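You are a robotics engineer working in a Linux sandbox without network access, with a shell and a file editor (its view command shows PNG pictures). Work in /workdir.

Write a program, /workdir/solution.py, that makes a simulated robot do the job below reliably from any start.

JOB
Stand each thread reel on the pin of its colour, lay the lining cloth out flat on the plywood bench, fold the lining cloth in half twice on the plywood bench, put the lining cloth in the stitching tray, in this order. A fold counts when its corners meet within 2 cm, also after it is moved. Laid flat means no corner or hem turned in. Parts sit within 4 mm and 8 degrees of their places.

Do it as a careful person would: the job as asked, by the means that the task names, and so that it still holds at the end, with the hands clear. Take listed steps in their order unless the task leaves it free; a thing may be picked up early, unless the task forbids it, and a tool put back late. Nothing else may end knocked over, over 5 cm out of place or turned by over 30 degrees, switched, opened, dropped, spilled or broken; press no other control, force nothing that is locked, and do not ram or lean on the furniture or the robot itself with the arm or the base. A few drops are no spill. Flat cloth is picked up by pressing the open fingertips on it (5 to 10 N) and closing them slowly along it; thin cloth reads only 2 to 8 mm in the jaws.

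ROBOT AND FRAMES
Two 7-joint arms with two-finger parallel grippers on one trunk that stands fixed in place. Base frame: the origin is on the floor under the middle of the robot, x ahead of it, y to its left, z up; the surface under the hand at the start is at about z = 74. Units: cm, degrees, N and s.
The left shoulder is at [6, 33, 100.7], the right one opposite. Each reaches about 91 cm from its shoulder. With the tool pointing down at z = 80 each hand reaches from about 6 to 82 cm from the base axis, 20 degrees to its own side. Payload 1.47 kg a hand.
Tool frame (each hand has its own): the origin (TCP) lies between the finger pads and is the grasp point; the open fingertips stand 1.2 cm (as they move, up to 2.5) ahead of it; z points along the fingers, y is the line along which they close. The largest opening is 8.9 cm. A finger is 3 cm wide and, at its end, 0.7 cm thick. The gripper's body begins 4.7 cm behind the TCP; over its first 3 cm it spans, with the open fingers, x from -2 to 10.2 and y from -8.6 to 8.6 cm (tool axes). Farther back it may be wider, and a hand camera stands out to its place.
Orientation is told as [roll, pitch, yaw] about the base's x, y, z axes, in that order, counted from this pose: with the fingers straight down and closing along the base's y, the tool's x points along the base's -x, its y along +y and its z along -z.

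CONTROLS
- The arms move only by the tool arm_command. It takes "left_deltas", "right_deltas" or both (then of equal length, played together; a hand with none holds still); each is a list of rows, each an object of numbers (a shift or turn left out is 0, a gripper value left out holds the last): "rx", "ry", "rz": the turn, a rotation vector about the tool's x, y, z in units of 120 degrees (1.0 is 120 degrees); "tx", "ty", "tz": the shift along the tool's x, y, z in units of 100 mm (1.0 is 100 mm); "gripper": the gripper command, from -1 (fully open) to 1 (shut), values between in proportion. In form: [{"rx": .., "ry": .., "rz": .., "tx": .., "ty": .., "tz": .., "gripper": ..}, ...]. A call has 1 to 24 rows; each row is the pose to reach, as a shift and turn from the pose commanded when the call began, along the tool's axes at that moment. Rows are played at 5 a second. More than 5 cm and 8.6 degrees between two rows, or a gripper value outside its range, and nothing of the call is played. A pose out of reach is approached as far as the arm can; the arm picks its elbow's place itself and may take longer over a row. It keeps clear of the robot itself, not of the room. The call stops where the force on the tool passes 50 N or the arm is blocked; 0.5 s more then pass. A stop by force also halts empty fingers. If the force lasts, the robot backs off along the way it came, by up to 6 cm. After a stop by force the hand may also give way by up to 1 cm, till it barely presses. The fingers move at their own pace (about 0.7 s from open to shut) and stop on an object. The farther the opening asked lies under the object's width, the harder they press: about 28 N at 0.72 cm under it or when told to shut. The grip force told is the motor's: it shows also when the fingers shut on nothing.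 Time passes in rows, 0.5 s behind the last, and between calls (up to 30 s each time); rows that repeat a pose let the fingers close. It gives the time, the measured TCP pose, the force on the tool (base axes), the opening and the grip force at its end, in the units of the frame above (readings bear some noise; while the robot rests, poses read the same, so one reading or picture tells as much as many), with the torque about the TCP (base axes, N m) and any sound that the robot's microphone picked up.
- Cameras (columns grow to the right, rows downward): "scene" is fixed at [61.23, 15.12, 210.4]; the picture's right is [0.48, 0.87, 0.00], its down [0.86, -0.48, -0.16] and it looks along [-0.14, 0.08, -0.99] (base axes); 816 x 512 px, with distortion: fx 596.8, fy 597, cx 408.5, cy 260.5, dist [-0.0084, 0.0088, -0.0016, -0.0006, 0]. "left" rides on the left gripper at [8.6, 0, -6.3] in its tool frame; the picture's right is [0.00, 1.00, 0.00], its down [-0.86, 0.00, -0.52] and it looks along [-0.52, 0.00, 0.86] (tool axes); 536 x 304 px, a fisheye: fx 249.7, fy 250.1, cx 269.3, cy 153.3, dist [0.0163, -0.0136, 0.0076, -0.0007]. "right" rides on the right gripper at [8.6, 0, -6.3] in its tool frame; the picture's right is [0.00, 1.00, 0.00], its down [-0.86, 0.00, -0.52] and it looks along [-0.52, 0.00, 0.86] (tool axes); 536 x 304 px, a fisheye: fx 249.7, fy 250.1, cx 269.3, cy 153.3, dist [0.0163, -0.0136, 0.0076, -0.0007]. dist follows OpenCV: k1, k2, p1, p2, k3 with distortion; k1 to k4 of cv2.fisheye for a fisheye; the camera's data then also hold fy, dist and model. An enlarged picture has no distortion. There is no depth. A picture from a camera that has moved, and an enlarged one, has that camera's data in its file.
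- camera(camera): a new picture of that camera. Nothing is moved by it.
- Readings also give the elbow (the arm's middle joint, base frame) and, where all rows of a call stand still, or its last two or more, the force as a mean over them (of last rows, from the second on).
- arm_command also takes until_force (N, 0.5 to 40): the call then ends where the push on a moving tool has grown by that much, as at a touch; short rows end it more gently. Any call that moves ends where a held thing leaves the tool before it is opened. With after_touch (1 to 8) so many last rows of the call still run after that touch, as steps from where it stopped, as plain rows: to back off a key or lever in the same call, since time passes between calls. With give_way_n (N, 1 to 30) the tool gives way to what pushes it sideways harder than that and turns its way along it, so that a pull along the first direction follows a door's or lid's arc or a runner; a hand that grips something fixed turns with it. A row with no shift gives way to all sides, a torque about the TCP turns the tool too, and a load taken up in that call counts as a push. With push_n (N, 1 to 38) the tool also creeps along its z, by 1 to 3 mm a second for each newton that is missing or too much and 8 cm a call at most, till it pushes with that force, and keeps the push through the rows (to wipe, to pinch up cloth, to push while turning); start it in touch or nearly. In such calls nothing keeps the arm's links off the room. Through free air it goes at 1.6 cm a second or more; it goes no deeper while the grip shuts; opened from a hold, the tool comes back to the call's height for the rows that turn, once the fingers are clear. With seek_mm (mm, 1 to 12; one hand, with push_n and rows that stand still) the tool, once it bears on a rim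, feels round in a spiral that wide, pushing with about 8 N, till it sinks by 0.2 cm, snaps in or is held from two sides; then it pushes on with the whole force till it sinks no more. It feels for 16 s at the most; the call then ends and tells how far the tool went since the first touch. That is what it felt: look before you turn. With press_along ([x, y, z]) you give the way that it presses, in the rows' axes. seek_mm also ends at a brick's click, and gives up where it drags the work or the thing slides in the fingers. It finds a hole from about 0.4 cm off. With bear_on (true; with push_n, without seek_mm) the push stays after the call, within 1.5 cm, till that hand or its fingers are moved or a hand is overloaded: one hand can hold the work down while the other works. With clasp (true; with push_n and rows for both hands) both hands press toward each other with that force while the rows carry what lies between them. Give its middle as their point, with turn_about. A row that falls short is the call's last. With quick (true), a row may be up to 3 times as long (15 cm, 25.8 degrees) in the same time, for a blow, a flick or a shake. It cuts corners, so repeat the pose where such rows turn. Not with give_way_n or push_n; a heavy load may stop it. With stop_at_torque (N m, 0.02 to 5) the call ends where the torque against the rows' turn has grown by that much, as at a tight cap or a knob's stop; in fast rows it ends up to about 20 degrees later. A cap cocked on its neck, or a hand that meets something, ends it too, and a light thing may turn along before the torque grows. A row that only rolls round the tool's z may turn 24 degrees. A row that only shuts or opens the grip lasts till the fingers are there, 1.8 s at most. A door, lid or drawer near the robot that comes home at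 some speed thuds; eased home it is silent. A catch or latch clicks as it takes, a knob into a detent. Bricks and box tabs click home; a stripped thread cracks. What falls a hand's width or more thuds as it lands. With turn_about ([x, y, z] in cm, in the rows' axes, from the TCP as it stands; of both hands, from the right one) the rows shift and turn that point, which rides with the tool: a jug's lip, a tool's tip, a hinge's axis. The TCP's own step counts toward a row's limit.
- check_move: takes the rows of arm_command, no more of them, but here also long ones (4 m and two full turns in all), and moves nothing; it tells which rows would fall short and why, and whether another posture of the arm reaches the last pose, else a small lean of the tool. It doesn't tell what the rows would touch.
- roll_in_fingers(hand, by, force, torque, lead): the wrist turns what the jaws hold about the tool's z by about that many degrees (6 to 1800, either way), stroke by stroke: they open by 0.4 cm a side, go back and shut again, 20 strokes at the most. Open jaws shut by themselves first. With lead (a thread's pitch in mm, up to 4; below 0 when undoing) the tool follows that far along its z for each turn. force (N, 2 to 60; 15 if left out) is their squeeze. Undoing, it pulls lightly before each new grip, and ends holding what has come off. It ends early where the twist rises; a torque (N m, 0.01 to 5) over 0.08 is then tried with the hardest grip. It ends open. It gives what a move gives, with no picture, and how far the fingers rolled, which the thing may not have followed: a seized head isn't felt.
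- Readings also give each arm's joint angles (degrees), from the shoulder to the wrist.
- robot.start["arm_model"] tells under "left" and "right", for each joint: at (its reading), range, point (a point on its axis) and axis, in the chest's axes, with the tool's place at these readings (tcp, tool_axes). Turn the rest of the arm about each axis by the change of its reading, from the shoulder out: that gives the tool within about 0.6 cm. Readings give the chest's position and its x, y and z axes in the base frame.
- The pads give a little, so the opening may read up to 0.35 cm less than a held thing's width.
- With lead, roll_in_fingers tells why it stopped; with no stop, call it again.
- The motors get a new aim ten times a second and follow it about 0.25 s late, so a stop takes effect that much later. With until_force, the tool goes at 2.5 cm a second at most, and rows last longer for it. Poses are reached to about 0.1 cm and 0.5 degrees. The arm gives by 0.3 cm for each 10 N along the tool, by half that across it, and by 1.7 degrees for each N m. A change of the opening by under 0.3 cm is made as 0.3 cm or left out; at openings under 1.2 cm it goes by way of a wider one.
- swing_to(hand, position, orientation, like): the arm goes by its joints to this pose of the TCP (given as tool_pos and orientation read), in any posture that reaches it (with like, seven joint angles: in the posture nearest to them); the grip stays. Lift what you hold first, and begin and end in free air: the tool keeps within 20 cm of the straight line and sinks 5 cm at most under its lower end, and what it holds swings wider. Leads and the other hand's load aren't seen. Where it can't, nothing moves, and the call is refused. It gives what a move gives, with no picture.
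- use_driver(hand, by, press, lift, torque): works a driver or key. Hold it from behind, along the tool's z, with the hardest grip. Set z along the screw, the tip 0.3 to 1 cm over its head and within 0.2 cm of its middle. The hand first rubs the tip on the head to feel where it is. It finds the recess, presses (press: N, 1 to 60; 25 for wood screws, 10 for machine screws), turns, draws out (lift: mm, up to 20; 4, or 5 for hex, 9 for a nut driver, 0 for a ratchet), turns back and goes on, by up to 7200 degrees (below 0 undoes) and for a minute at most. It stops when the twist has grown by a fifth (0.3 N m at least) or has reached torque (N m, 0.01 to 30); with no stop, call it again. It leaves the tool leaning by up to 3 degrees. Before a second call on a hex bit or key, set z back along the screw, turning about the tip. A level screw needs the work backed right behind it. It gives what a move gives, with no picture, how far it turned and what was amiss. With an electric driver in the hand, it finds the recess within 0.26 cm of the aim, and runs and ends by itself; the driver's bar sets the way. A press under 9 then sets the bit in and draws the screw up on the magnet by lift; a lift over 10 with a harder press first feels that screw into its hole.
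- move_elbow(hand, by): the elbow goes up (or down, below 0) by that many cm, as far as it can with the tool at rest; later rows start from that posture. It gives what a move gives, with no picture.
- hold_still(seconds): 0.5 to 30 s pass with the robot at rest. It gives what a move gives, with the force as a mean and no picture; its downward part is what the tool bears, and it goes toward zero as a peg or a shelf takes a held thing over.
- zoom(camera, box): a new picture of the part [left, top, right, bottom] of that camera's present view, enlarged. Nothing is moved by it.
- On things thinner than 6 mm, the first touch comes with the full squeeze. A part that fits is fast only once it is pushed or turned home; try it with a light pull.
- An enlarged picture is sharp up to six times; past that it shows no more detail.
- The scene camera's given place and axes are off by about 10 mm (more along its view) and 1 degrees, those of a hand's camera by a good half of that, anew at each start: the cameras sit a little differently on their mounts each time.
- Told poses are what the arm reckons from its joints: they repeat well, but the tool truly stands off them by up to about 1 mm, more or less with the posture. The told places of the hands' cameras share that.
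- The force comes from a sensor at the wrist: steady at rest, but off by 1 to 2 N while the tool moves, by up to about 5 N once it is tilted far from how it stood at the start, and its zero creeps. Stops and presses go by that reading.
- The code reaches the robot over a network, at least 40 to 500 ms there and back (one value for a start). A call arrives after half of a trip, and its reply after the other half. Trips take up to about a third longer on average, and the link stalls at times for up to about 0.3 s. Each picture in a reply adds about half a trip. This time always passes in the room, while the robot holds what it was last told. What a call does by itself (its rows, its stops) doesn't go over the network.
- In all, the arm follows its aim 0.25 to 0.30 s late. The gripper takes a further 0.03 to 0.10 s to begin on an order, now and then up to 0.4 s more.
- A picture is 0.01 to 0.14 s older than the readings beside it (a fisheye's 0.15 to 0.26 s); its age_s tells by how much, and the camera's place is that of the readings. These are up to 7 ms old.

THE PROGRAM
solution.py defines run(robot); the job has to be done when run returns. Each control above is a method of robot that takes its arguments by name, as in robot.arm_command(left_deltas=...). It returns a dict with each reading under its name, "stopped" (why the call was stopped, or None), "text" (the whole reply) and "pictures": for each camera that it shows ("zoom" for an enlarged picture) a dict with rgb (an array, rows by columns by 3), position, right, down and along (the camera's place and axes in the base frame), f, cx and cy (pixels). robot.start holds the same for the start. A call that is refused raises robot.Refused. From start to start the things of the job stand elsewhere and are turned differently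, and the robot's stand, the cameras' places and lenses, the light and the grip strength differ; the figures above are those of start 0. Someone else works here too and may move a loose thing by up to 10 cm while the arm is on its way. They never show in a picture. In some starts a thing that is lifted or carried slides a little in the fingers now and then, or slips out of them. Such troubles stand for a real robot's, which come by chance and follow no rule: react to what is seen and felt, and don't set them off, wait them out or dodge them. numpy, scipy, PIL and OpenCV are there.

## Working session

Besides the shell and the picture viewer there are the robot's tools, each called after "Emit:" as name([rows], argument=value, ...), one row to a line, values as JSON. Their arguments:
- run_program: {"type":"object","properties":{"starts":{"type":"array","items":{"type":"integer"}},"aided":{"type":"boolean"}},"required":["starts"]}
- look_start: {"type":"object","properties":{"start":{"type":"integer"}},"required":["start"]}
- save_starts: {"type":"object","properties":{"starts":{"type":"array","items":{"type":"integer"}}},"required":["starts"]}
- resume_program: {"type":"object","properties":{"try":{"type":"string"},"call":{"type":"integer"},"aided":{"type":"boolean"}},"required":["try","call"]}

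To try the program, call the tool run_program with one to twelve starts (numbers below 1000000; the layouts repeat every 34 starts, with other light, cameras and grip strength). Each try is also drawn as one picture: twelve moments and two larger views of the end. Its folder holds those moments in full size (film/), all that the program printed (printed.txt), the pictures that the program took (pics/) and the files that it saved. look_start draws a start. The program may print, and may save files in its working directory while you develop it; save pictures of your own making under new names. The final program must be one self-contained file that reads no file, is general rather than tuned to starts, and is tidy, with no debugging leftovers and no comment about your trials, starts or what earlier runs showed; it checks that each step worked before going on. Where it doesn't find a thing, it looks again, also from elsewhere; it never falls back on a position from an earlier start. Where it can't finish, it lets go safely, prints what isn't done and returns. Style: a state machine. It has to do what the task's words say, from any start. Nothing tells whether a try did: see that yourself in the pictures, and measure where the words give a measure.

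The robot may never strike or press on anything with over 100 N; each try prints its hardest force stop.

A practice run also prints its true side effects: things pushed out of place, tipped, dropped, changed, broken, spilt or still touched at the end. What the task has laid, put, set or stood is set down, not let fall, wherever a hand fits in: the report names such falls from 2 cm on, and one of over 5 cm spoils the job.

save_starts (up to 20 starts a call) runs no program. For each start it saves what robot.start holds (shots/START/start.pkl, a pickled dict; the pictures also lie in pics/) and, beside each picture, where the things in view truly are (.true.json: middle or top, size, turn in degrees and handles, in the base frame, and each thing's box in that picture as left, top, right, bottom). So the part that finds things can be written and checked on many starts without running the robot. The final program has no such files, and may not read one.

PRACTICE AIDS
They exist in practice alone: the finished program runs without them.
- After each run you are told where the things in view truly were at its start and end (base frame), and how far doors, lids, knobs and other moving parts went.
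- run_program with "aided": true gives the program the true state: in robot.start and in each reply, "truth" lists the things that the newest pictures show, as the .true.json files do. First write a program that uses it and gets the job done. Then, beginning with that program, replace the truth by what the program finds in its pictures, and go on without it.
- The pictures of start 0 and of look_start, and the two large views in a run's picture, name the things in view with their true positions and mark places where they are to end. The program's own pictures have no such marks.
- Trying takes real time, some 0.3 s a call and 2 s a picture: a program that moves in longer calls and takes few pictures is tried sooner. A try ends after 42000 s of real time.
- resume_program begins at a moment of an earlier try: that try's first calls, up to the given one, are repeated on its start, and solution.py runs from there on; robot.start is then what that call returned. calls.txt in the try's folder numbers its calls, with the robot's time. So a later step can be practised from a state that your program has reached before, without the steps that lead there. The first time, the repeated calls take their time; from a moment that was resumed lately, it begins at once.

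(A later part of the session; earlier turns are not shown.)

```bash
cd /workdir && cat src/d_view.py src/e_outline.py src/f_world.py
```

```text
# ---------------------------------------------------------------- cameras

def tones(rgb):
    """Logarithmic lightness, redness and blueness: a colour cast only shifts them."""
    red, green, blue = np.moveaxis(np.log(np.asarray(rgb, np.float32) + 8.0), -1, 0)
    return np.stack([(red + green + blue) / 3, red - green, blue - green], -1)


class Camera:
    """What is learnt of a camera: the errors of its mount and lens, and the tone in which it sees the bench."""

    def __init__(self, name, picture):
        self.name = name
        self.error = np.zeros(7)  # shift in cm, turn in degrees, focal length in per cent
        self.doubt = np.array([1.0, 1.0, 2.0, 1.0, 1.0, 1.0, 1.0]) * (1.0 if name == "scene" else 0.6)
        self.wood = np.zeros(3, np.float32)
        seen = View(self, picture).tones_at(Grid((28.0, -25.0), (95.0, 45.0), 1.0).points(BENCH_Z))
        seen = seen[(seen[..., 1] < 0.5) & (seen[..., 0] > np.nanpercentile(seen[..., 0], 40))]
        self.wood = np.median(seen, 0)


class Grid:
    """Square cells over a part of the plan; rows run along x and columns along y."""

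    def __init__(self, low, high, cell):
        self.low, self.cell = np.asarray(low, float)[:2], cell
        self.shape = tuple(np.ceil((np.asarray(high)[:2] - self.low) / cell).astype(int))

    def place(self, cells):
        return self.low + np.asarray(cells) * self.cell

    def points(self, z):
        return at(self.place(np.moveaxis(np.indices(self.shape), 0, -1)), z)

    def read(self, values, xy):
        cells = np.moveaxis((np.asarray(xy)[..., :2] - self.low) / self.cell, -1, 0)
        found = ndimage.map_coordinates(values, cells.reshape(2, -1), order=1, mode="nearest")
        return found.reshape(cells.shape[1:])


class View:
    """A picture with its camera's geometry, and balls that cover the arms as they then stood."""

    def __init__(self, camera, picture, balls=()):
        self.camera, self.picture, self.balls = camera, picture, list(balls)
        self.rgb = np.ascontiguousarray(picture["rgb"])
        self.size = np.array(self.rgb.shape[1::-1])
        self.focal = np.array([picture["f"], picture.get("fy", picture["f"])])
        self.middle = np.array([picture["cx"], picture["cy"]])
        self.told_axes = np.column_stack([picture["right"], picture["down"], picture["along"]])

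    @property
    def position(self):
        return self.picture["position"] + self.told_axes @ self.camera.error[:3]

    @property
    def axes(self):
        return self.told_axes @ turning(self.camera.error[3:6])

    def pixels(self, points, anywhere=False):
        """Where points show in the picture; NaN for those outside it."""
        x, y, z = np.moveaxis((np.asarray(points, float) - self.position) @ self.axes, -1, 0)
        radius = np.hypot(x, y) + 1e-9
        angle = np.arctan2(radius, z)
        model = self.picture.get("model")
        if model == "fisheye":
            scale = angle * np.polyval([*self.picture["dist"][3::-1], 1.0], angle ** 2) / radius
            x, y = x * scale, y * scale
        else:
            x, y = x / np.maximum(z, 1e-3), y / np.maximum(z, 1e-3)
            if model:
                k1, k2, p1, p2, k3 = self.picture["dist"]
                r2 = x * x + y * y
                scale = np.polyval([k3, k2, k1, 1.0], r2) + 2 * (p1 * y + p2 * x)
                x, y = x * scale + p2 * r2, y * scale + p1 * r2
        pixels = np.stack([x, y], -1) * self.focal * (1 + self.camera.error[6] / 100) + self.middle
        shown = (angle < 1.05) & ((pixels >= 0) & (pixels <= self.size - 1)).all(-1)
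        return np.where(shown[..., None] | anywhere, pixels, np.nan)

    def tones_at(self, points):
        """The tones seen toward points, counted from the bench's; NaN outside the picture."""
        pixels = self.pixels(points).astype(np.float32)
        lookup = np.nan_to_num(pixels).reshape(-1, pixels.shape[-2], 2)
        rgb = cv2.remap(self.rgb, lookup, None, cv2.INTER_LINEAR).reshape(*pixels.shape[:-1], 3)
        return tones(rgb) - self.camera.wood + 0 * pixels[..., :1]

    def hidden(self, points, more_balls=()):
        """Which points lie behind the arms, or behind more balls."""
        rays = unit(np.asarray(points, float) - self.position).astype(np.float32)
        behind = np.zeros(rays.shape[:-1], bool)
        for middle, radius in self.balls + list(more_balls):
            distance = length(middle - self.position)
            if distance > 2.5 * radius:
                behind |= rays @ unit(middle - self.position).astype(np.float32) > math.cos(radius / distance)
        return behind

    def slant(self, point):
        """How far a point's line of sight runs sideways for each cm of height."""
        return length((self.position - point)[:2]) / (self.position[2] - point[2])

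    def slid(self, points, z):
        """Points moved along their lines of sight to a height."""
        rays = np.asarray(points, float) - self.position
        return self.position + rays * ((z - self.position[2]) / rays[..., 2])[..., None]


def ring_mean(values, inner, outer, cell):
    reach = math.ceil(outer / cell)
    radius = np.hypot(*np.mgrid[-reach:reach + 1, -reach:reach + 1]) * cell
    kernel = ((radius >= inner) & (radius <= outer)).astype(np.float32)
    return cv2.filter2D(np.asarray(values, np.float32), -1, kernel / kernel.sum())


def peaks(score, least, apart):
    """The cells where a score tops its surroundings, best first."""
    cells = np.argwhere((score > least) & (score == ndimage.maximum_filter(score, apart)))
    return cells[np.argsort(-score[tuple(cells.T)])]


def fit_circle(view, centre, radius):
    """Fits the rim of an evenly coloured level disc near a point of its plane. Returns its middle,
    its radius and the share of the rim that is seen."""
    z, middle, rays = centre[2], np.array(centre[:2]), spokes(64)
    for span in (0.3 * radius, 0.18 * radius):
        radii = radius + np.linspace(-span, span, 41)
        seen = view.tones_at(at(middle + rays[:, None] * radii[:, None], z))
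        change = length(ndimage.gaussian_filter1d(seen * [1.0, 2.0, 2.0], 2.0, axis=1, order=1, mode="nearest"))
        shown = np.isfinite(change).all(1)
        if shown.sum() < 32:
            return np.array(centre), radius, 0.0
        change = change[shown]
        near = np.abs(np.arange(41) - change.argmax(1)[:, None]) <= 8
        weights = np.maximum(change - 0.6 * change.max(1, keepdims=True), 1e-9) * near
        rim = middle + rays[shown] * (weights @ radii / weights.sum(1))[:, None]
        for tolerance in (0.3, 0.2, 0.1, 0.06, 0.05, 0.05):
            misses = length(rim - middle) - radius
            trust = 1 / (1 + (misses / tolerance) ** 2)
            slopes = np.column_stack([unit(rim - middle), np.ones(len(rim))])
            step = np.linalg.lstsq(slopes * trust[:, None], misses * trust, rcond=None)[0]
            middle, radius = middle + step[:2], radius + step[2]
    return at(middle, z), radius, np.sum(np.abs(misses) < 0.1) / len(rays)


# ---------------------------------------------------------------- seeing the cloth

def cloth_share(seen):
    """From 0 beside the red cloth to 1 on it; a half on its edge."""
    return np.nan_to_num(np.clip(seen[..., 1] / 0.84, 0, 1) * (seen[..., 2] < 0.17 + 0.25 * seen[..., 1]))


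def largest_patch(mask):
    labels, count = ndimage.label(ndimage.binary_opening(mask, iterations=2))
    if not count:
        return labels > 0
    patch = labels == 1 + np.bincount(labels.ravel())[1:].argmax()
    return ndimage.binary_fill_holes(ndimage.binary_dilation(patch, iterations=3, mask=mask))


def fit_line(points):
    """A point of the line through points, its way from first to last, and how far they stray from it."""
    middle = points.mean(0)
    _, spread, axes = np.linalg.svd(points - middle, full_matrices=False)
    return middle, axes[0] * np.sign(axes[0] @ (points[-1] - points[0]) + 1e-9), spread[1] / math.sqrt(len(points))


def crossing(a, a_way, b, b_way):
    return a + a_way * ((b - a) @ across(b_way)) / (a_way @ across(b_way) + 1e-9)


@dataclass
class Tip:
    """A point of the cloth's outline that juts out. ways: along the outline, ahead and back.
    quality: from 0 to 1, how much it looks like a free corner of the cloth."""
    index: int
    point: np.ndarray
    ways: tuple
    quality: float


class Outline:
    """The cloth as a view shows it in the plan. rim: points around it, anticlockwise, STEP apart."""

    STEP = 0.25

    def __init__(self, view, low, high, z=BENCH_Z + CLOTH_THICKNESS):
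        self.grid = Grid(low, high, 0.125)
        seen = cv2.GaussianBlur(np.nan_to_num(view.tones_at(self.grid.points(z))), (0, 0), 0.8)
        self.mask = largest_patch(cloth_share(seen) > 0.5)
        self.area = self.mask.sum() * self.grid.cell ** 2
        if self.area < 60.0:
            raise Setback("the lining cloth is not to be seen")
        contours, _ = cv2.findContours(self.mask.astype(np.uint8), cv2.RETR_EXTERNAL, cv2.CHAIN_APPROX_NONE)
        rim = ndimage.gaussian_filter1d(self.grid.place(max(contours, key=len)[:, 0, ::-1]), 1.0, axis=0, mode="wrap")
        run = np.concatenate([[0.0], np.cumsum(length(np.diff(rim, axis=0)))])
        self.rim = np.column_stack([np.interp(np.arange(0.0, run[-1], self.STEP), run, line) for line in rim.T])
        self.depth = ndimage.distance_transform_edt(self.mask) * self.grid.cell
        lightness = seen[..., 0]
        self.creases = np.abs(cv2.GaussianBlur(lightness, (0, 0), 1.0) - cv2.GaussianBlur(lightness, (0, 0), 3.0))

    def stretch(self, index, start, end):
        """The rim's points between two distances along it from a point."""
        steps = np.linspace(start, end, round(abs(end - start) / self.STEP) + 1) / self.STEP
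        return self.rim[(index + np.round(steps).astype(int)) % len(self.rim)]

    @cached_property
    def tips(self):
        ahead, back = unit(np.roll(self.rim, -8, 0) - self.rim), unit(self.rim - np.roll(self.rim, 8, 0))
        turn = np.degrees(np.arctan2((across(back.T).T * ahead).sum(1), (back * ahead).sum(1)))
        return [self.tip(k) for k in np.flatnonzero((turn > 30) & (turn == ndimage.maximum_filter1d(turn, 21, mode="wrap")))]

    def tip(self, index):
        (a, ahead, a_stray), (b, back, b_stray) = (fit_line(self.stretch(index, 0.75 * s, 5.0 * s)) for s in (1, -1))
        point = self.rim[index]
        angle = (bearing(back) - bearing(ahead)) % 360
        blunt = length(crossing(a, ahead, b, back) - point)
        inside = point + Grid((0.0, 0.0), (6.0, 6.0), 0.25).points(0.0)[..., :2] @ np.array([ahead, back])
        inside = inside[self.grid.read(self.depth, inside) > 0.9]
        creased = np.mean(self.grid.read(self.creases, inside) > 0.02) if len(inside) else 1.0
        quality = (np.interp(angle, (15, 50, 78, 100, 125, 160), (0.5, 0.8, 1.0, 1.0, 0.3, 0.1))
                   * np.interp(blunt, (0.4, 1.2), (1.0, 0.5))
                   * np.interp(a_stray + b_stray, (0.08, 0.3), (1.0, 0.6))
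                   * np.interp(creased, (0.02, 0.3), (1.0, 0.6)))
        return Tip(index, point, (ahead, back), float(quality))

    def worth(self, a, b):
        """How likely it is that the cloth falls open when it hangs from two tips: most of all if
        a whole edge runs from the one to the other."""
        apart = length(a.point - b.point)
        run = self.STEP * min((a.index - b.index) % len(self.rim), (b.index - a.index) % len(self.rim))
        whole = max(np.interp(run - side, (-9.0, -1.0, 1.0, 5.0), (0.0, 1.0, 1.0, 0.0)) * weight
                    for side, weight in zip(CLOTH_SIDES, (1.0, 0.85)))
        straight = np.interp(apart / run, (0.82, 0.95, 0.99), (0.0, 0.8, 1.0))
        return (a.quality + b.quality + min(a.quality, b.quality)) * (0.4 + whole * straight) * min(apart / 32.0, 1.0)

    @cached_property
    def corners(self):
        """Those of the four-sided figure that fits the rim, anticlockwise."""
        corners = cv2.boxPoints(cv2.minAreaRect(self.rim.astype(np.float32))).astype(float)
        for tolerance in (3.0, 1.0):
            sides = []
            for a, b in zip(corners, np.roll(corners, -1, 0)):
                along, off = Frame(a, bearing(b - a)).local(self.rim).T
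                near = (np.abs(off) < tolerance) & (along > tolerance) & (along < length(b - a) - tolerance)
                sides.append(fit_line(self.rim[near])[:2] if near.sum() > 20 else (a, unit(b - a)))
            corners = np.array([crossing(*sides[k - 1], *sides[k]) for k in range(4)])
        return corners

    @property
    def sides(self):
        return length(np.roll(self.corners, -1, 0) - self.corners)

    @property
    def unevenness(self):
        """How far the rim and its four-sided figure are apart at the most."""
        figure = self.corners.astype(np.float32)
        return max(max(abs(cv2.pointPolygonTest(figure, tuple(point), True)) for point in self.rim[::2]),
                   length(self.rim[:, None] - self.corners).min(0).max())


def find_corner(view, corner, ways, lengths, z):
    """Where a corner of the cloth truly is, by its two edges: they leave it by ways and show for
    lengths. An edge that isn't seen leaves the corner as it is."""
    offsets = np.linspace(-3.0, 3.0, 121)
    found = np.array(corner, float)
    for along, inward, reach in zip(ways, ways[::-1], lengths):
        points = at(found + np.linspace(0.8, reach, 12)[:, None, None] * along + offsets[:, None] * inward, z)
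        seen = view.tones_at(points)
        on_cloth = ndimage.uniform_filter1d(cloth_share(seen), 3) > 0.5
        unseen = ndimage.maximum_filter1d(view.hidden(points) | np.isnan(seen[..., 0]), 7)
        edges = [offsets[k] for k, out in zip(on_cloth.argmax(1), unseen) if k > 0 and not out[k]]
        if len(edges) >= 4:
            found += np.median(edges) * inward
    return found


# ---------------------------------------------------------------- the workplace

HAND_CAMERA, HAND_CAMERA_AIM = np.array([8.6, 0.0, -6.3]), unit([-0.42, 0.0, 0.91])
TRAVEL_Z = 91.0


class Workplace:
    """What is known of the bench and the things on it, and the ways to look at them."""

    def __init__(self, body):
        self.body = body
        pictures = body.robot.start["pictures"]
        self.cameras = {name: Camera(name, pictures[name]) for name in ("scene", *HANDS)}
        self.first_views = [self.view(name, pictures[name]) for name in self.cameras]
        self.corner = find_bench(self.first_views)
        self.doubt = 2.0
        self.tray = self.board = None
        self.standing, self.seated, self.heap = {}, set(), []
        self.parkings = {}

    @property
    def bounds(self):
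        return self.corner, self.corner + [BENCH_DEPTH, BENCH_WIDTH]

    def pin(self, colour):
        return self.tray.place(PINS[COLOURS.index(colour)])

    def seat(self, colour):
        """Where the top of a reel is on its pin."""
        return at(self.pin(colour), SEATED_TOP_Z)

    def reel_tops(self, but=None):
        tops = {**self.standing, **{colour: self.seat(colour) for colour in self.seated}}
        return [top for colour, top in tops.items() if colour != but]

    def ground(self, xy):
        """The height of what a reel stands on at a place."""
        if (np.abs(self.tray.local(xy)) < TRAY_HALF).all():
            return DISC_Z if self.tray.local(xy)[1] > PIN_ROW - 3.4 else TRAY_FLOOR_Z
        on_board = self.board and (np.abs(self.board.local(xy)) < BOARD_HALF).all()
        return BENCH_Z + BOARD_THICKNESS if on_board else BENCH_Z

    def furniture(self):
        """The walls along the bench's left and far edges, the shelf on struts over its far right
        corner, the robot's own stand and all that is behind it."""
        (_, right), (far, left) = self.bounds
        return [block((50.0, left + 50.3), (200.0, 50.0), rounding=self.doubt),
                block((far + 50.0, 0.0), (50.0, 200.0), rounding=self.doubt),
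                block((far, right), (28.5, 35.0), 130.0, 113.5, rounding=self.doubt),
                *[block((far, right + aside), (out, 1.0), 130.0, low, rounding=self.doubt)
                  for aside in (3.2, 31.7) for out, low in ((8.0, 103.0), (15.0, 107.0), (22.0, 110.5))],
                block((4.0, 0.0), (11.5, 48.0), BENCH_Z + 1.0),
                block((-5.0, 0.0), rounding=3.0),
                block((-67.0, 0.0), (50.0, 200.0))]

    def blocks(self, but=None):
        """All that the hands must keep off, but for one reel."""
        blocks = self.furniture() + self.heap
        blocks += [block(top, top=top[2], rounding=REEL_RADIUS) for top in self.reel_tops(but)]
        blocks += [block(pin, top=PIN_TOP_Z, rounding=0.3) for pin in self.tray.place(PINS)] + self.board_blocks()
        x, y = np.subtract(TRAY_HALF, 0.5)
        for middle, half in (((x, 0), (0, y)), ((-x, 0), (0, y)), ((0, -y), (x, 0)), ((0, y), (x, 0))):
            blocks.append(block(self.tray.place(middle), half, TRAY_RIM_Z, yaw=self.tray.yaw, rounding=0.5))
        return blocks + [block(self.pin("white"), (x, 3.4), DISC_Z, yaw=self.tray.yaw)]

    def board_blocks(self):
        board = self.board
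        return [block(board.centre, BOARD_HALF, BENCH_Z + BOARD_THICKNESS, yaw=board.yaw)] if board else []

    def in_tray(self, points):
        return (np.abs(self.tray.local(points) - TRAY_BAY) < np.add(TRAY_BAY_HALF, 0.5)).all()

    def overall(self, height=86.0):
        """The furniture, and a layer over the whole bench that covers whatever may be on it."""
        return self.furniture() + [block(np.mean(self.bounds, 0), (BENCH_DEPTH / 2, BENCH_WIDTH / 2), height)]

    def go(self, route):
        self.body.travel(route, self.overall())

    def view(self, name, picture):
        body = self.body
        arms = [body.arm[h].balls(body.joints(h)[None], body.opening(h)) for h in HANDS]
        return View(self.cameras[name], picture, [ball for middles, radii in arms for ball in zip(middles[0], radii)])

    def look(self, name):
        return self.view(name, self.body.call("camera", camera=name)["pictures"][name])

    def look_closer(self, points):
        """An enlarged picture of the scene that covers some points."""
        whole = self.first_views[0]
        pixels = whole.pixels(points, anywhere=True).reshape(-1, 2)
        low = np.clip(pixels.min(0), 0, whole.size - 60)
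        box = [int(v) for v in (*low, *np.clip(pixels.max(0), low + 60, whole.size))]
        return self.view("scene", self.body.call("zoom", camera="scene", box=box)["pictures"]["zoom"])

    def nearer_hand(self, point):
        return min(HANDS, key=lambda hand: length(point[:2] - self.body.arm[hand].shoulder[:2]))

    def look_at(self, hand, target, turn=0.0, tilt=25.0, distance=28.0):
        """Points a hand's camera at a target, as nearly from the asked side as the arm can."""
        outward = self.body.arm[hand].outward(target)
        options = []
        for t, lean, far in itertools.product(range(-100, 101, 20), (0, 12, 25, 40, 55), (0, 5, 12)):
            pose = Pose.tilted(target, outward + t, lean)
            pose = pose.shifted(-pose.axes @ (HAND_CAMERA + (distance + far) * HAND_CAMERA_AIM))
            behind = max(0.0, self.corner[0] - pose.pos[0])
            options.append((abs(t - turn) + abs(lean - tilt) + 4 * far + 10 * behind, [pose]))
        self.go(self.body.best_route(hand, options, MAX_OPENING, self.overall()))
        return self.look(hand)

    def parking(self, hand):
        """A place on a hand's own side, out of the other's way and the scene camera's view."""
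        if (hand, self.doubt) not in self.parkings:
            arm, options = self.body.arm[hand], []
            for facing, reach, z in itertools.product(range(-20, 61, 10), (25, 30, 36), (95, 101)):
                pos = at(arm.shoulder[:2] + reach * way(SIDE[hand] * facing), z)
                options.append((2 * abs(reach - 30) - z / 3 - facing, [Pose.tilted(pos, SIDE[hand] * (facing - 15))]))
            lane = Grid(self.corner + [2.0, 20.0], self.corner + [50.0, 97.0], 1.5).points(BENCH_Z)

            def price(route):
                middles, radii = arm.balls(route.postures, PINCH_OPENING)
                view = View(self.cameras["scene"], self.first_views[0].picture, zip(middles[0], radii))
                return route.price + 3 * view.hidden(lane).sum()

            routes = self.body.routes(hand, options, MAX_OPENING, self.overall())
            self.parkings[hand, self.doubt] = min(routes, key=lambda route: (route.room < 0, price(route)))
        return self.parkings[hand, self.doubt]

    def park(self, hand):
        route = self.parking(hand)
        if length(self.body.pose(hand).pos - route.keys[0].pos) > 1.0:
            self.go(route)

    def loose_tops(self, view, reach=200.0):
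        """The reel tops over the bench in a view but for those at the pins, which a pin on a pale disc may feign."""
        low, high = np.clip(view.position[:2] + [[-reach], [reach]], *self.bounds)
        pins = self.tray.place(PINS)
        return [(top, colour) for top, colour in find_reel_tops(view, low - 1.0, high + 1.0)
                if length(pins - view.slid(top, DISC_Z)[:2]).min() > DISC_RADIUS
                and length(pins - view.slid(top, SEATED_TOP_Z)[:2]).min() > REEL_RADIUS]

    def calibrate(self, views):
        """Adjusts the cameras and the places of tray and reels till all their lines of sight meet."""
        tops = [(view, top, colour) for view in views for top, colour in self.loose_tops(view)]
        named = [(top, colour) for view, top, colour in tops if colour and length(top - view.position) < 70.0]
        reels = {colour: np.median([top for top, c in named if c == colour], 0) for _, colour in named}
        sightings = []
        for view in views:
            tray = find_tray(view, self.tray.centre - 30.0, self.tray.centre + 30.0)
            seen = {COLOURS.index(colour): disc for colour, disc in (find_discs(view, tray) if tray else {}).items()}
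            for k, guess in enumerate(reels.values(), len(PINS)):
                near = min((top for v, top, _ in tops if v is view), key=lambda t: length(t - guess), default=guess + 9)
                if length(near - guess) < (4.5 if view.camera.name == "scene" else 3.0):
                    seen[k] = near
            if seen:
                sightings.append((view, list(seen), view.pixels(list(seen.values()), anywhere=True)))
        doubts = np.concatenate([camera.doubt for camera in self.cameras.values()])

        def misses(unknowns, heights, height_doubt, tolerance):
            errors, tray, places = np.split(unknowns, [len(doubts), len(doubts) + 3])
            for camera, error in zip(self.cameras.values(), errors.reshape(3, -1)):
                camera.error = error
            self.tray, self.standing = Frame(tray[:2], tray[2]), dict(zip(reels, places.reshape(-1, 3)))
            marks = np.vstack([at(self.tray.place(PINS), DISC_Z), places.reshape(-1, 3)])
            off = np.vstack([view.pixels(marks[seen], anywhere=True) - pixels for view, seen, pixels in sightings]) / 0.5
            off /= np.sqrt(1 + length(off) / tolerance + (length(off) / (3 * tolerance)) ** 2)[:, None]
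            return np.concatenate([errors / doubts, (places[2::3] - heights) / height_doubt, off.ravel()])

        unknowns = np.concatenate([0 * doubts, self.tray.centre, [self.tray.yaw], *reels.values()])
        for height_doubt, tolerance in ((0.5, 20.0), (0.03, 3.0)):
            heights = np.array([self.ground(self.standing.get(c, reels[c])) + REEL_HEIGHT for c in reels])
            unknowns = least_squares(misses, unknowns, args=(heights, height_doubt, tolerance), max_nfev=10).x
            misses(unknowns, heights, height_doubt, tolerance)
            self.board = find_board([v for v in views if v.camera.name != "right"], *self.bounds, self.tray)
        self.corner, self.doubt = find_bench(self.first_views + views[-1:]), 0.0

    def fit_tray(self, middles):
        """Moves the tray so that its pins are under the middles of their colours."""
        if middles:
            own = np.array([PINS[COLOURS.index(colour)] for colour in middles])
            seen = np.array(list(middles.values()))[:, :2]
            yaw = bearing((own[:, 0] - own[:, 0].mean()) @ seen) if len(middles) > 2 else self.tray.yaw
            self.tray = Frame(seen.mean(0) - Frame(np.zeros(2), yaw).place(own.mean(0)), yaw)

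    def note_tray(self, view):
        """Brings the tray's place up to date. Returns the free discs and the seated tops that show."""
        def marks(tray):
            tops = find_seated(view, tray)
            discs = {c: middle for c, middle in find_discs(view, tray).items() if c not in self.seated | set(tops)}
            return len(discs) + len(tops), tray, discs, tops

        found = marks(self.tray)
        if found[0] < 3:
            middle = self.pin("white")
            rough = find_tray(view, middle - 28.0, middle + 28.0, self.seated, self.tray.yaw + np.arange(-60, 61, 2))
            found = max(found, marks(rough or self.tray), key=lambda option: option[0])
        _, self.tray, discs, tops = found
        self.fit_tray({**discs, **tops})
        return discs, tops

    def note_reels(self, view):
        """Brings the places of the standing reels in a hand's view up to date. Returns their colours."""
        seen = set()
        for top, colour in self.loose_tops(view, 26.0):
            z = self.ground(top) + REEL_HEIGHT
            if gaps(at(top, BENCH_Z), self.heap) > 2.0 or top[2] < z + 0.7:
                top = view.slid(top, z)
            lost = set(COLOURS) - self.seated - set(self.standing)
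            known = [c for c, old in self.standing.items() if length((top - old)[:2]) < 2.4]
            if known and colour not in lost:
                colour = known[0]
            elif len(lost) == 1 and not colour:
                colour, = lost
            if colour and colour not in self.seated | seen:
                self.standing = {c: old for c, old in self.standing.items() if c not in known} | {colour: top}
                seen.add(colour)
        return seen

    def note_heap(self, view):
        """Covers the cloth with blocks that grow higher toward its middle."""
        grid = Grid(*self.bounds, 0.5)
        inside = ndimage.distance_transform_edt(largest_patch(cloth_share(view.tones_at(grid.points(76.0))) > 0.5))
        cells = np.argwhere(inside[::7, ::7] > 1) * 7
        self.heap = [block(grid.place(cell), top=min(83.0, 77.5 + 0.6 * inside[tuple(cell)]), rounding=2.0)
                     for cell in cells]

    def cloth_outline(self):
        for hand in HANDS:
            self.park(hand)
        grid = Grid(self.bounds[0] - 4.0, self.bounds[1], 0.5)
        points = grid.points(BENCH_Z)
        points = points[largest_patch(cloth_share(self.look("scene").tones_at(points)) > 0.5)]
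        if not len(points):
            raise Setback("the lining cloth is not to be seen")
        view = self.look_closer(points[::5, None] + at(4.0 * spokes(8), 0.0))
        return Outline(view, points.min(0) - 4.0, points.max(0) + 4.0, self.ground(points.mean(0)) + CLOTH_THICKNESS)
```

```bash
cd /workdir && cat src/z_main.py exp/dbg.py exp/quick.py exp/x2.py; ls dev runs | head -150
```

```text
# ---------------------------------------------------------------- the state machine

MOST_STATES, MOST_SETBACKS, MOST_SECONDS = 400, 40, 3000.0


class Job(ReelStates, ClothStates):
    """Each state does one step, checks it and returns the next state. A setback leads to the
    fallback state of the present part of the job."""

    def __init__(self, robot):
        self.body = Body(robot)
        self.place = Workplace(self.body)
        self.fallback = self.survey
        self.tries = Counter()
        self.colour = self.hand = self.tilt = self.spot = self.lying = None
        self.last_seen = at(self.place.corner + [25.0, 95.0], BENCH_Z)
        self.gripping, self.barred, self.fold_way = False, [], None
        self.cloth, self.folds, self.folds_tried, self.holding = None, None, 0, []

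    def run(self):
        state = self.survey
        for _ in range(MOST_STATES):
            if not state or self.tries["setbacks"] > MOST_SETBACKS or self.body.readings["time_s"] > MOST_SECONDS:
                break
            try:
                state = self.enter(state)
            except (Setback, self.body.robot.Refused):
                self.tries["setbacks"] += 1
                state = self.fallback

    def enter(self, state):
        return state()


def run(robot):
    Job(robot).run()


import time as _time, json as _json, traceback as _tb
np.set_printoptions(precision=2,suppress=True,linewidth=200)
_t0=_time.time()
_log=open('log.txt','w')
_n=[0]
LIMIT=[3300,900]
class _Watchdog(BaseException): pass
_states=[0]; _cloth=[0]
def log(*a): print(*a,file=_log,flush=True)
def truth(b,name): return [t for t in b.readings.get('truth',[]) if t['name']==name]
def cloth_truth(b):
    c=truth(b,'lining cloth')
    return c[0] if c else None
_jl=open('joints.jsonl','w')
_call=Body.call
def _logged(self,control,**a):
    if _time.time()-_t0>LIMIT[0] or _n[0]>LIMIT[1]:
        log('WATCHDOG'); raise _Watchdog()
    _n[0]+=1; before={h:self.joints(h) for h in HANDS}
    try: r=_call(self,control,**a)
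    except self.robot.Refused as e:
        log(f'  #{_n[0]} REFUSED',e); raise
    _jl.write(_json.dumps({'n':_n[0],'control':control,'args':a,**{k:v for k,v in r.items() if k not in('pictures',)}})+'\n'); _jl.flush()
    if control in('camera','zoom'):
        log(f"  #{_n[0]} {control} {a['camera']}")
        for p in r['pictures'].values(): p['n']=_n[0]
        return r
    s=f"  #{_n[0]} [{r.get('time_s',0):.1f}s real {_time.time()-_t0:.0f} cpu {_time.process_time():.0f}] {control[:5]} { {k:v for k,v in a.items() if isinstance(v,(int,float))} or ''}"
    for h in HANDS:
        if h+'_deltas' in a or a.get('hand')==h:
            p=self.pose(h); s+=f" {h[0].upper()} {p.pos} h{p.heading:.0f} l{np.round(p.lean)} w{self.opening(h)} F{self.force(h)}"
            if 'like' in a: s+=f" dq {np.abs(self.joints(h)-before[h]).max():.0f} off {np.abs(self.joints(h)-a['like']).max():.1f}"
    log(s)
    ex=[l for l in r['text'].split('\n') if not l.startswith(('left_','right_','chest','time_s','left joints','right joints','taken','stops so far','hardest'))]
    if ex: log('       ',' '.join(ex)[:260])
    c=cloth_truth(self)
    if c and _cloth[0] and control=='arm_command': log('      C',' '.join(','.join(map(str,p)) for p in c['own_corners']),c['lies_open'],c['top_z'])
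    return r
Body.call=_logged
_enter=Job.enter
def _entered(self,state):
    _states[0]+=1
    if _states[0]>600 or _time.time()-_t0>LIMIT[0]:
        log('WATCHDOG'); raise _Watchdog()
    log('STATE',state.__name__,*([self.colour,self.hand,self.tilt,self.spot] if 'reel' in state.__name__ else []))
    try: nxt=_enter(self,state)
    except (Setback,self.body.robot.Refused) as e:
        log('SETBACK',e); raise
    except Exception:
        log('CRASH',_tb.format_exc()); raise
    if state.__name__=='begin_cloth': _cloth[0]=1
    if state.__name__=='look_at_cloth':
        o=self.cloth; c=cloth_truth(self.body)
        log(f'  LOOK #{_n[0]} area {o.area:.0f} sides {o.sides} uneven {o.unevenness:.1f} folds {self.folds} way {self.fold_way} stuck {self.tries["stuck"]}',c and (c['lies_open'],c['own_corners']))
    if state.__name__ in('survey','begin_cloth'):
        p=self.place
        for c in p.cameras.values(): log('CAM',c.name,c.error)
        log('PLACE',p.corner,p.tray,p.board,p.standing)
        _json.dump({'cams':{c.name:[c.error.tolist(),c.wood.tolist()] for c in p.cameras.values()},'corner':p.corner.tolist(),'tray':[*p.tray.centre,p.tray.yaw],'board':p.board and [*p.board.centre,p.board.yaw]},open('calib.json','w'))
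    if state.__name__=='find_reel': log('  LYING',self.lying,self.place.standing.get(self.colour))
    if self.body.readings.get('truth') and 'reel' in state.__name__ and state.__name__ not in('choose_reel','plan_reel'):
        log('  TRUTH',[(*t['centre'],t['tilt']) for t in truth(self.body,'thread reel')])
    return nxt
Job.enter=_entered
_pinch=Job.pinch
def _pinched(self,grips):
    _pinch(self,grips)
    for h,(p,t) in grips.items(): log(f'  PINCH {h} corner {p.corner} in {bearing(p.inward):.0f} layers {p.layers} depth {p.depth} skew {p.skew} h{t.heading:.0f} lean {np.round(t.lean)} -> w {self.body.opening(h)}')
Job.pinch=_pinched
_seen=Pinch.seen_in
def _seen_in(self,*a):
    r=_seen(self,*a); log('  SEEN',self.corner,'->',r.corner); return r
Pinch.seen_in=_seen_in
_run=run
def run(robot):
    try: _run(robot)
    except _Watchdog: print('WATCHDOG')

# practice only: stand the loose reels aside instead of pinning them
def _choose(self):
    p=self.place
    for c in COLOURS:
        if self.tries[c]<8 and (c not in p.standing or p.standing[c][1]<p.board.centre[1]-5):
            self.colour=c; self.tries[c]+=1
            if c not in p.standing: return self.find_reel
            for tilt in GRIP_TILTS:
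                if not self.reel_route('left',p.standing[c],tilt,REEL_OPENING): continue
                for x in (52,58,46,64,40):
                    s=at([x,p.board.centre[1]+10],79.6)
                    if min(length(s[:2]-t[:2]) for t in p.standing.values())>5 and self.reel_route('left',s,tilt,REEL_OPENING):
                        self.hand,self.tilt,self.spot='left',tilt,s; return self.take_reel
            return self.choose_reel
    return self.begin_cloth
_choose.__name__='choose_reel'
Job.choose_reel=_choose

LIMIT[:]=[3000,1500]
_rng=np.random.default_rng()
_tr=open('trials.jsonl','w')
def CT(self): return np.array(cloth_truth(self.body)['own_corners'])
def turn_over(self,ia,ib,ga,gb,P):
    global PINCH_OPENING,LETTING_OPENING
    b=self.body; C=CT(self); rec={'P':P,'before':C[[ia,ib]].tolist()}
    PINCH_OPENING=P['depth']+1.5; LETTING_OPENING=P['open']
    def letting_go(hand,spot,heading,lean,ahead,z=0):
        z=74+P['z']
        down=b.arm[hand].reaching(at(spot,z),heading,lean)
        opened=down.touching(at(spot+P['anchor']*LETTING_OPENING/2*ahead,z),LETTING_OPENING)
        st=opened.shifted((P['stroke']*(P['depth']-.3+(1-P['anchor'])*LETTING_OPENING/2))*ahead)
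        return [down,opened,st,st.at_height(TRAVEL_Z)]
    self.letting_go=letting_go
    try:
        options={}
        for hand,i,j,g,g2 in(('left',ia,ib,ga,gb),('right',ib,ia,gb,ga)):
            al=unit(C[j,:2]-C[i,:2]); inw=across(al)*np.sign(across(al)@(g-C[i,:2]))
            c=C[i,:2]-inw*min(1.5,max(0,C[i,2]-74.2)**2/4)
            pinch=Pinch(c,al,inw,1,P['inset'],P['depth'])
            al2=unit(g2-g); goal=Pinch(g,al2,-across(al2)*np.sign(across(al2)@inw),1,P['inset'],P['depth'])
            o=self.pinch_options(hand,pinch,lambda *grip:[(5*abs(l-P['lean']),self.fold_poses(hand,*grip,goal,l),goal,l) for l in(0,18,35,-18)])
            options[hand]=[x for x in o if not x[2][0].skew]
        routes=self.cloth_routes(options)
        if not routes: raise Setback('no route')
        if any(np.abs(b.joints(r.hand)-r.postures[0]).max()>40 for r in routes):
            for h in HANDS:
                if b.pose(h).pos[2]<90: b.move({h:b.pose(h).at_height(91)})
            self.approach(routes)
        else: b.move({**{r.hand:r.keys[1].raised(4) for r in routes},'open':dict.fromkeys(HANDS,PINCH_OPENING)})
        self.pinch({r.hand:r.note[:2] for r in routes})
        R={r.hand:r for r in routes}
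        rec.update(w=[b.opening(h) for h in HANDS],held=(CT(self)[[ia,ib]]-[b.pose(h).tips for h in HANDS]).tolist())
        if len(self.holding)<2:
            b.move({'open':dict.fromkeys(HANDS,4.),'wait':.4},{h:b.pose(h).raised(3) for h in HANDS}); self.holding=[]
            return None
        def sl(h,k): return R[h].keys[k].shifted(P['slack']*R[h].note[0].along)
        b.move(*[{h:sl(h,k) for h in HANDS} for k in(2,3,4)],{**{h:R[h].keys[5] for h in HANDS},'speed':5.},speed=16.)
        rec.update(w2=[b.opening(h) for h in HANDS],down=(CT(self)[[ia,ib]]-[b.pose(h).tips for h in HANDS]).tolist(),
            lean=[float(np.array(b.pose(h).lean)@R[h].note[2].inward) for h in HANDS])
        self.holding=[]
        b.move({**{h:R[h].keys[6] for h in HANDS},'open':dict.fromkeys(HANDS,LETTING_OPENING),'speed':4.,'wait':.2},
               {**{h:R[h].keys[7] for h in HANDS},'speed':6.},{h:R[h].keys[7].raised(4) for h in HANDS})
        C=CT(self); E=[]
        for h,i in zip(HANDS,(ia,ib)):
            g=R[h].note[2]; d=C[i,:2]-g.corner; E.append([-d@g.inward,d@g.along,C[i,2]-74.1])
        rec['err']=E
        return np.array(E)
    finally:
        del self.letting_go; PINCH_OPENING,LETTING_OPENING=5.5,4.5
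        rec['n']=_n[0]; _tr.write(_json.dumps(rec)+'\n'); _tr.flush()
def draw():
    c=lambda *a:float(_rng.choice(a))
    return dict(depth=c(1.8,2.4,3.,4.),inset=c(1.3,2.),lean=c(0,35),stroke=c(0,1,1),z=c(.35,.8),slack=c(0,1.),open=c(2.,4.),anchor=c(1,-1))
def _fold(self):
    b=self.body; b.call('hold_still',seconds=.5); self.place.look('scene')
    C=CT(self)[:,:2]; o=np.argsort(C[:,0]); near=sorted(o[:2],key=lambda i:-C[i,1]); far=sorted(o[2:],key=lambda i:-C[i,1])
    W=37.0 if length(C[near[0]]-C[near[1]])<39.5 else 42.9
    u=unit(C[far].mean(0)-C[near].mean(0)); v=across(u)*W/2; m0=C[near].mean(0)+2*u; L=length(C[far].mean(0)-m0)
    g=m0+(52-L)*u
    for _ in range(3):
        if turn_over(self,*far,g+v,g-v,draw()) is not None: break
    out=True; miss=0
    while miss<3:
        g=m0+u*35*out
        E=turn_over(self,*near,g+v,g-v,draw())
        if E is None: miss+=1; continue
        out=not out; miss=0
        if length(E[:,:2]).max()>4.5: break
    for h in HANDS: b.withdraw(h,TRAVEL_Z,self.place.blocks())
    return self.look_at_cloth
_fold.__name__='fold_cloth'
Job.fold_cloth=_fold
Job.folds_seen=lambda self: 0 if self.cloth.area>1480 and self.cloth.unevenness<2.2 else None
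dev:
c1.py
c2.py
c3.py
common.py
d2.py
diag.py
dry.py
e2.py
ed.py
ikfit.py
ins.py
lay.py
lib.py
looks.py
ly.py
mock.py
mockc.py
mockd.py
mockl.py
mont.py
moved.py
ns.py
ov.py
par.sh
pics.py
rack.py
recal.py
room.py
s1.py
s2.py
s3.py
seat.py
seq.py
slide.py
t1.py
tab.py
tips.py
tops_data.py
tops_stat.py
tops_test.py
tr.py
zs.py

runs:
003_start1
004_start18
004_start19
004_start32
005_start14
005_start18
005_start19
005_start21
005_start32
005_start5
006_start124
006_start127
006_start158
006_start161
006_start192
006_start195
006_start25
006_start43
006_start59
006_start77
006_start9
006_start93
007_start0
007_start14
007_start17
007_start23
007_start25
007_start26
007_start29
007_start30
007_start31
007_start4
007_start8
007_start9
008_start1
008_start10
008_start12
008_start13
008_start16
008_start2
008_start20
008_start22
008_start3
008_start33
008_start6
008_start7
009_start11
009_start12
009_start13
009_start15
009_start16
009_start2
009_start22
009_start24
009_start31
009_start33
009_start6
009_start7
010_start1
010_start10
010_start13
010_start16
010_start17
010_start20
010_start22
010_start3
010_start4
010_start5
010_start6
010_start8
```

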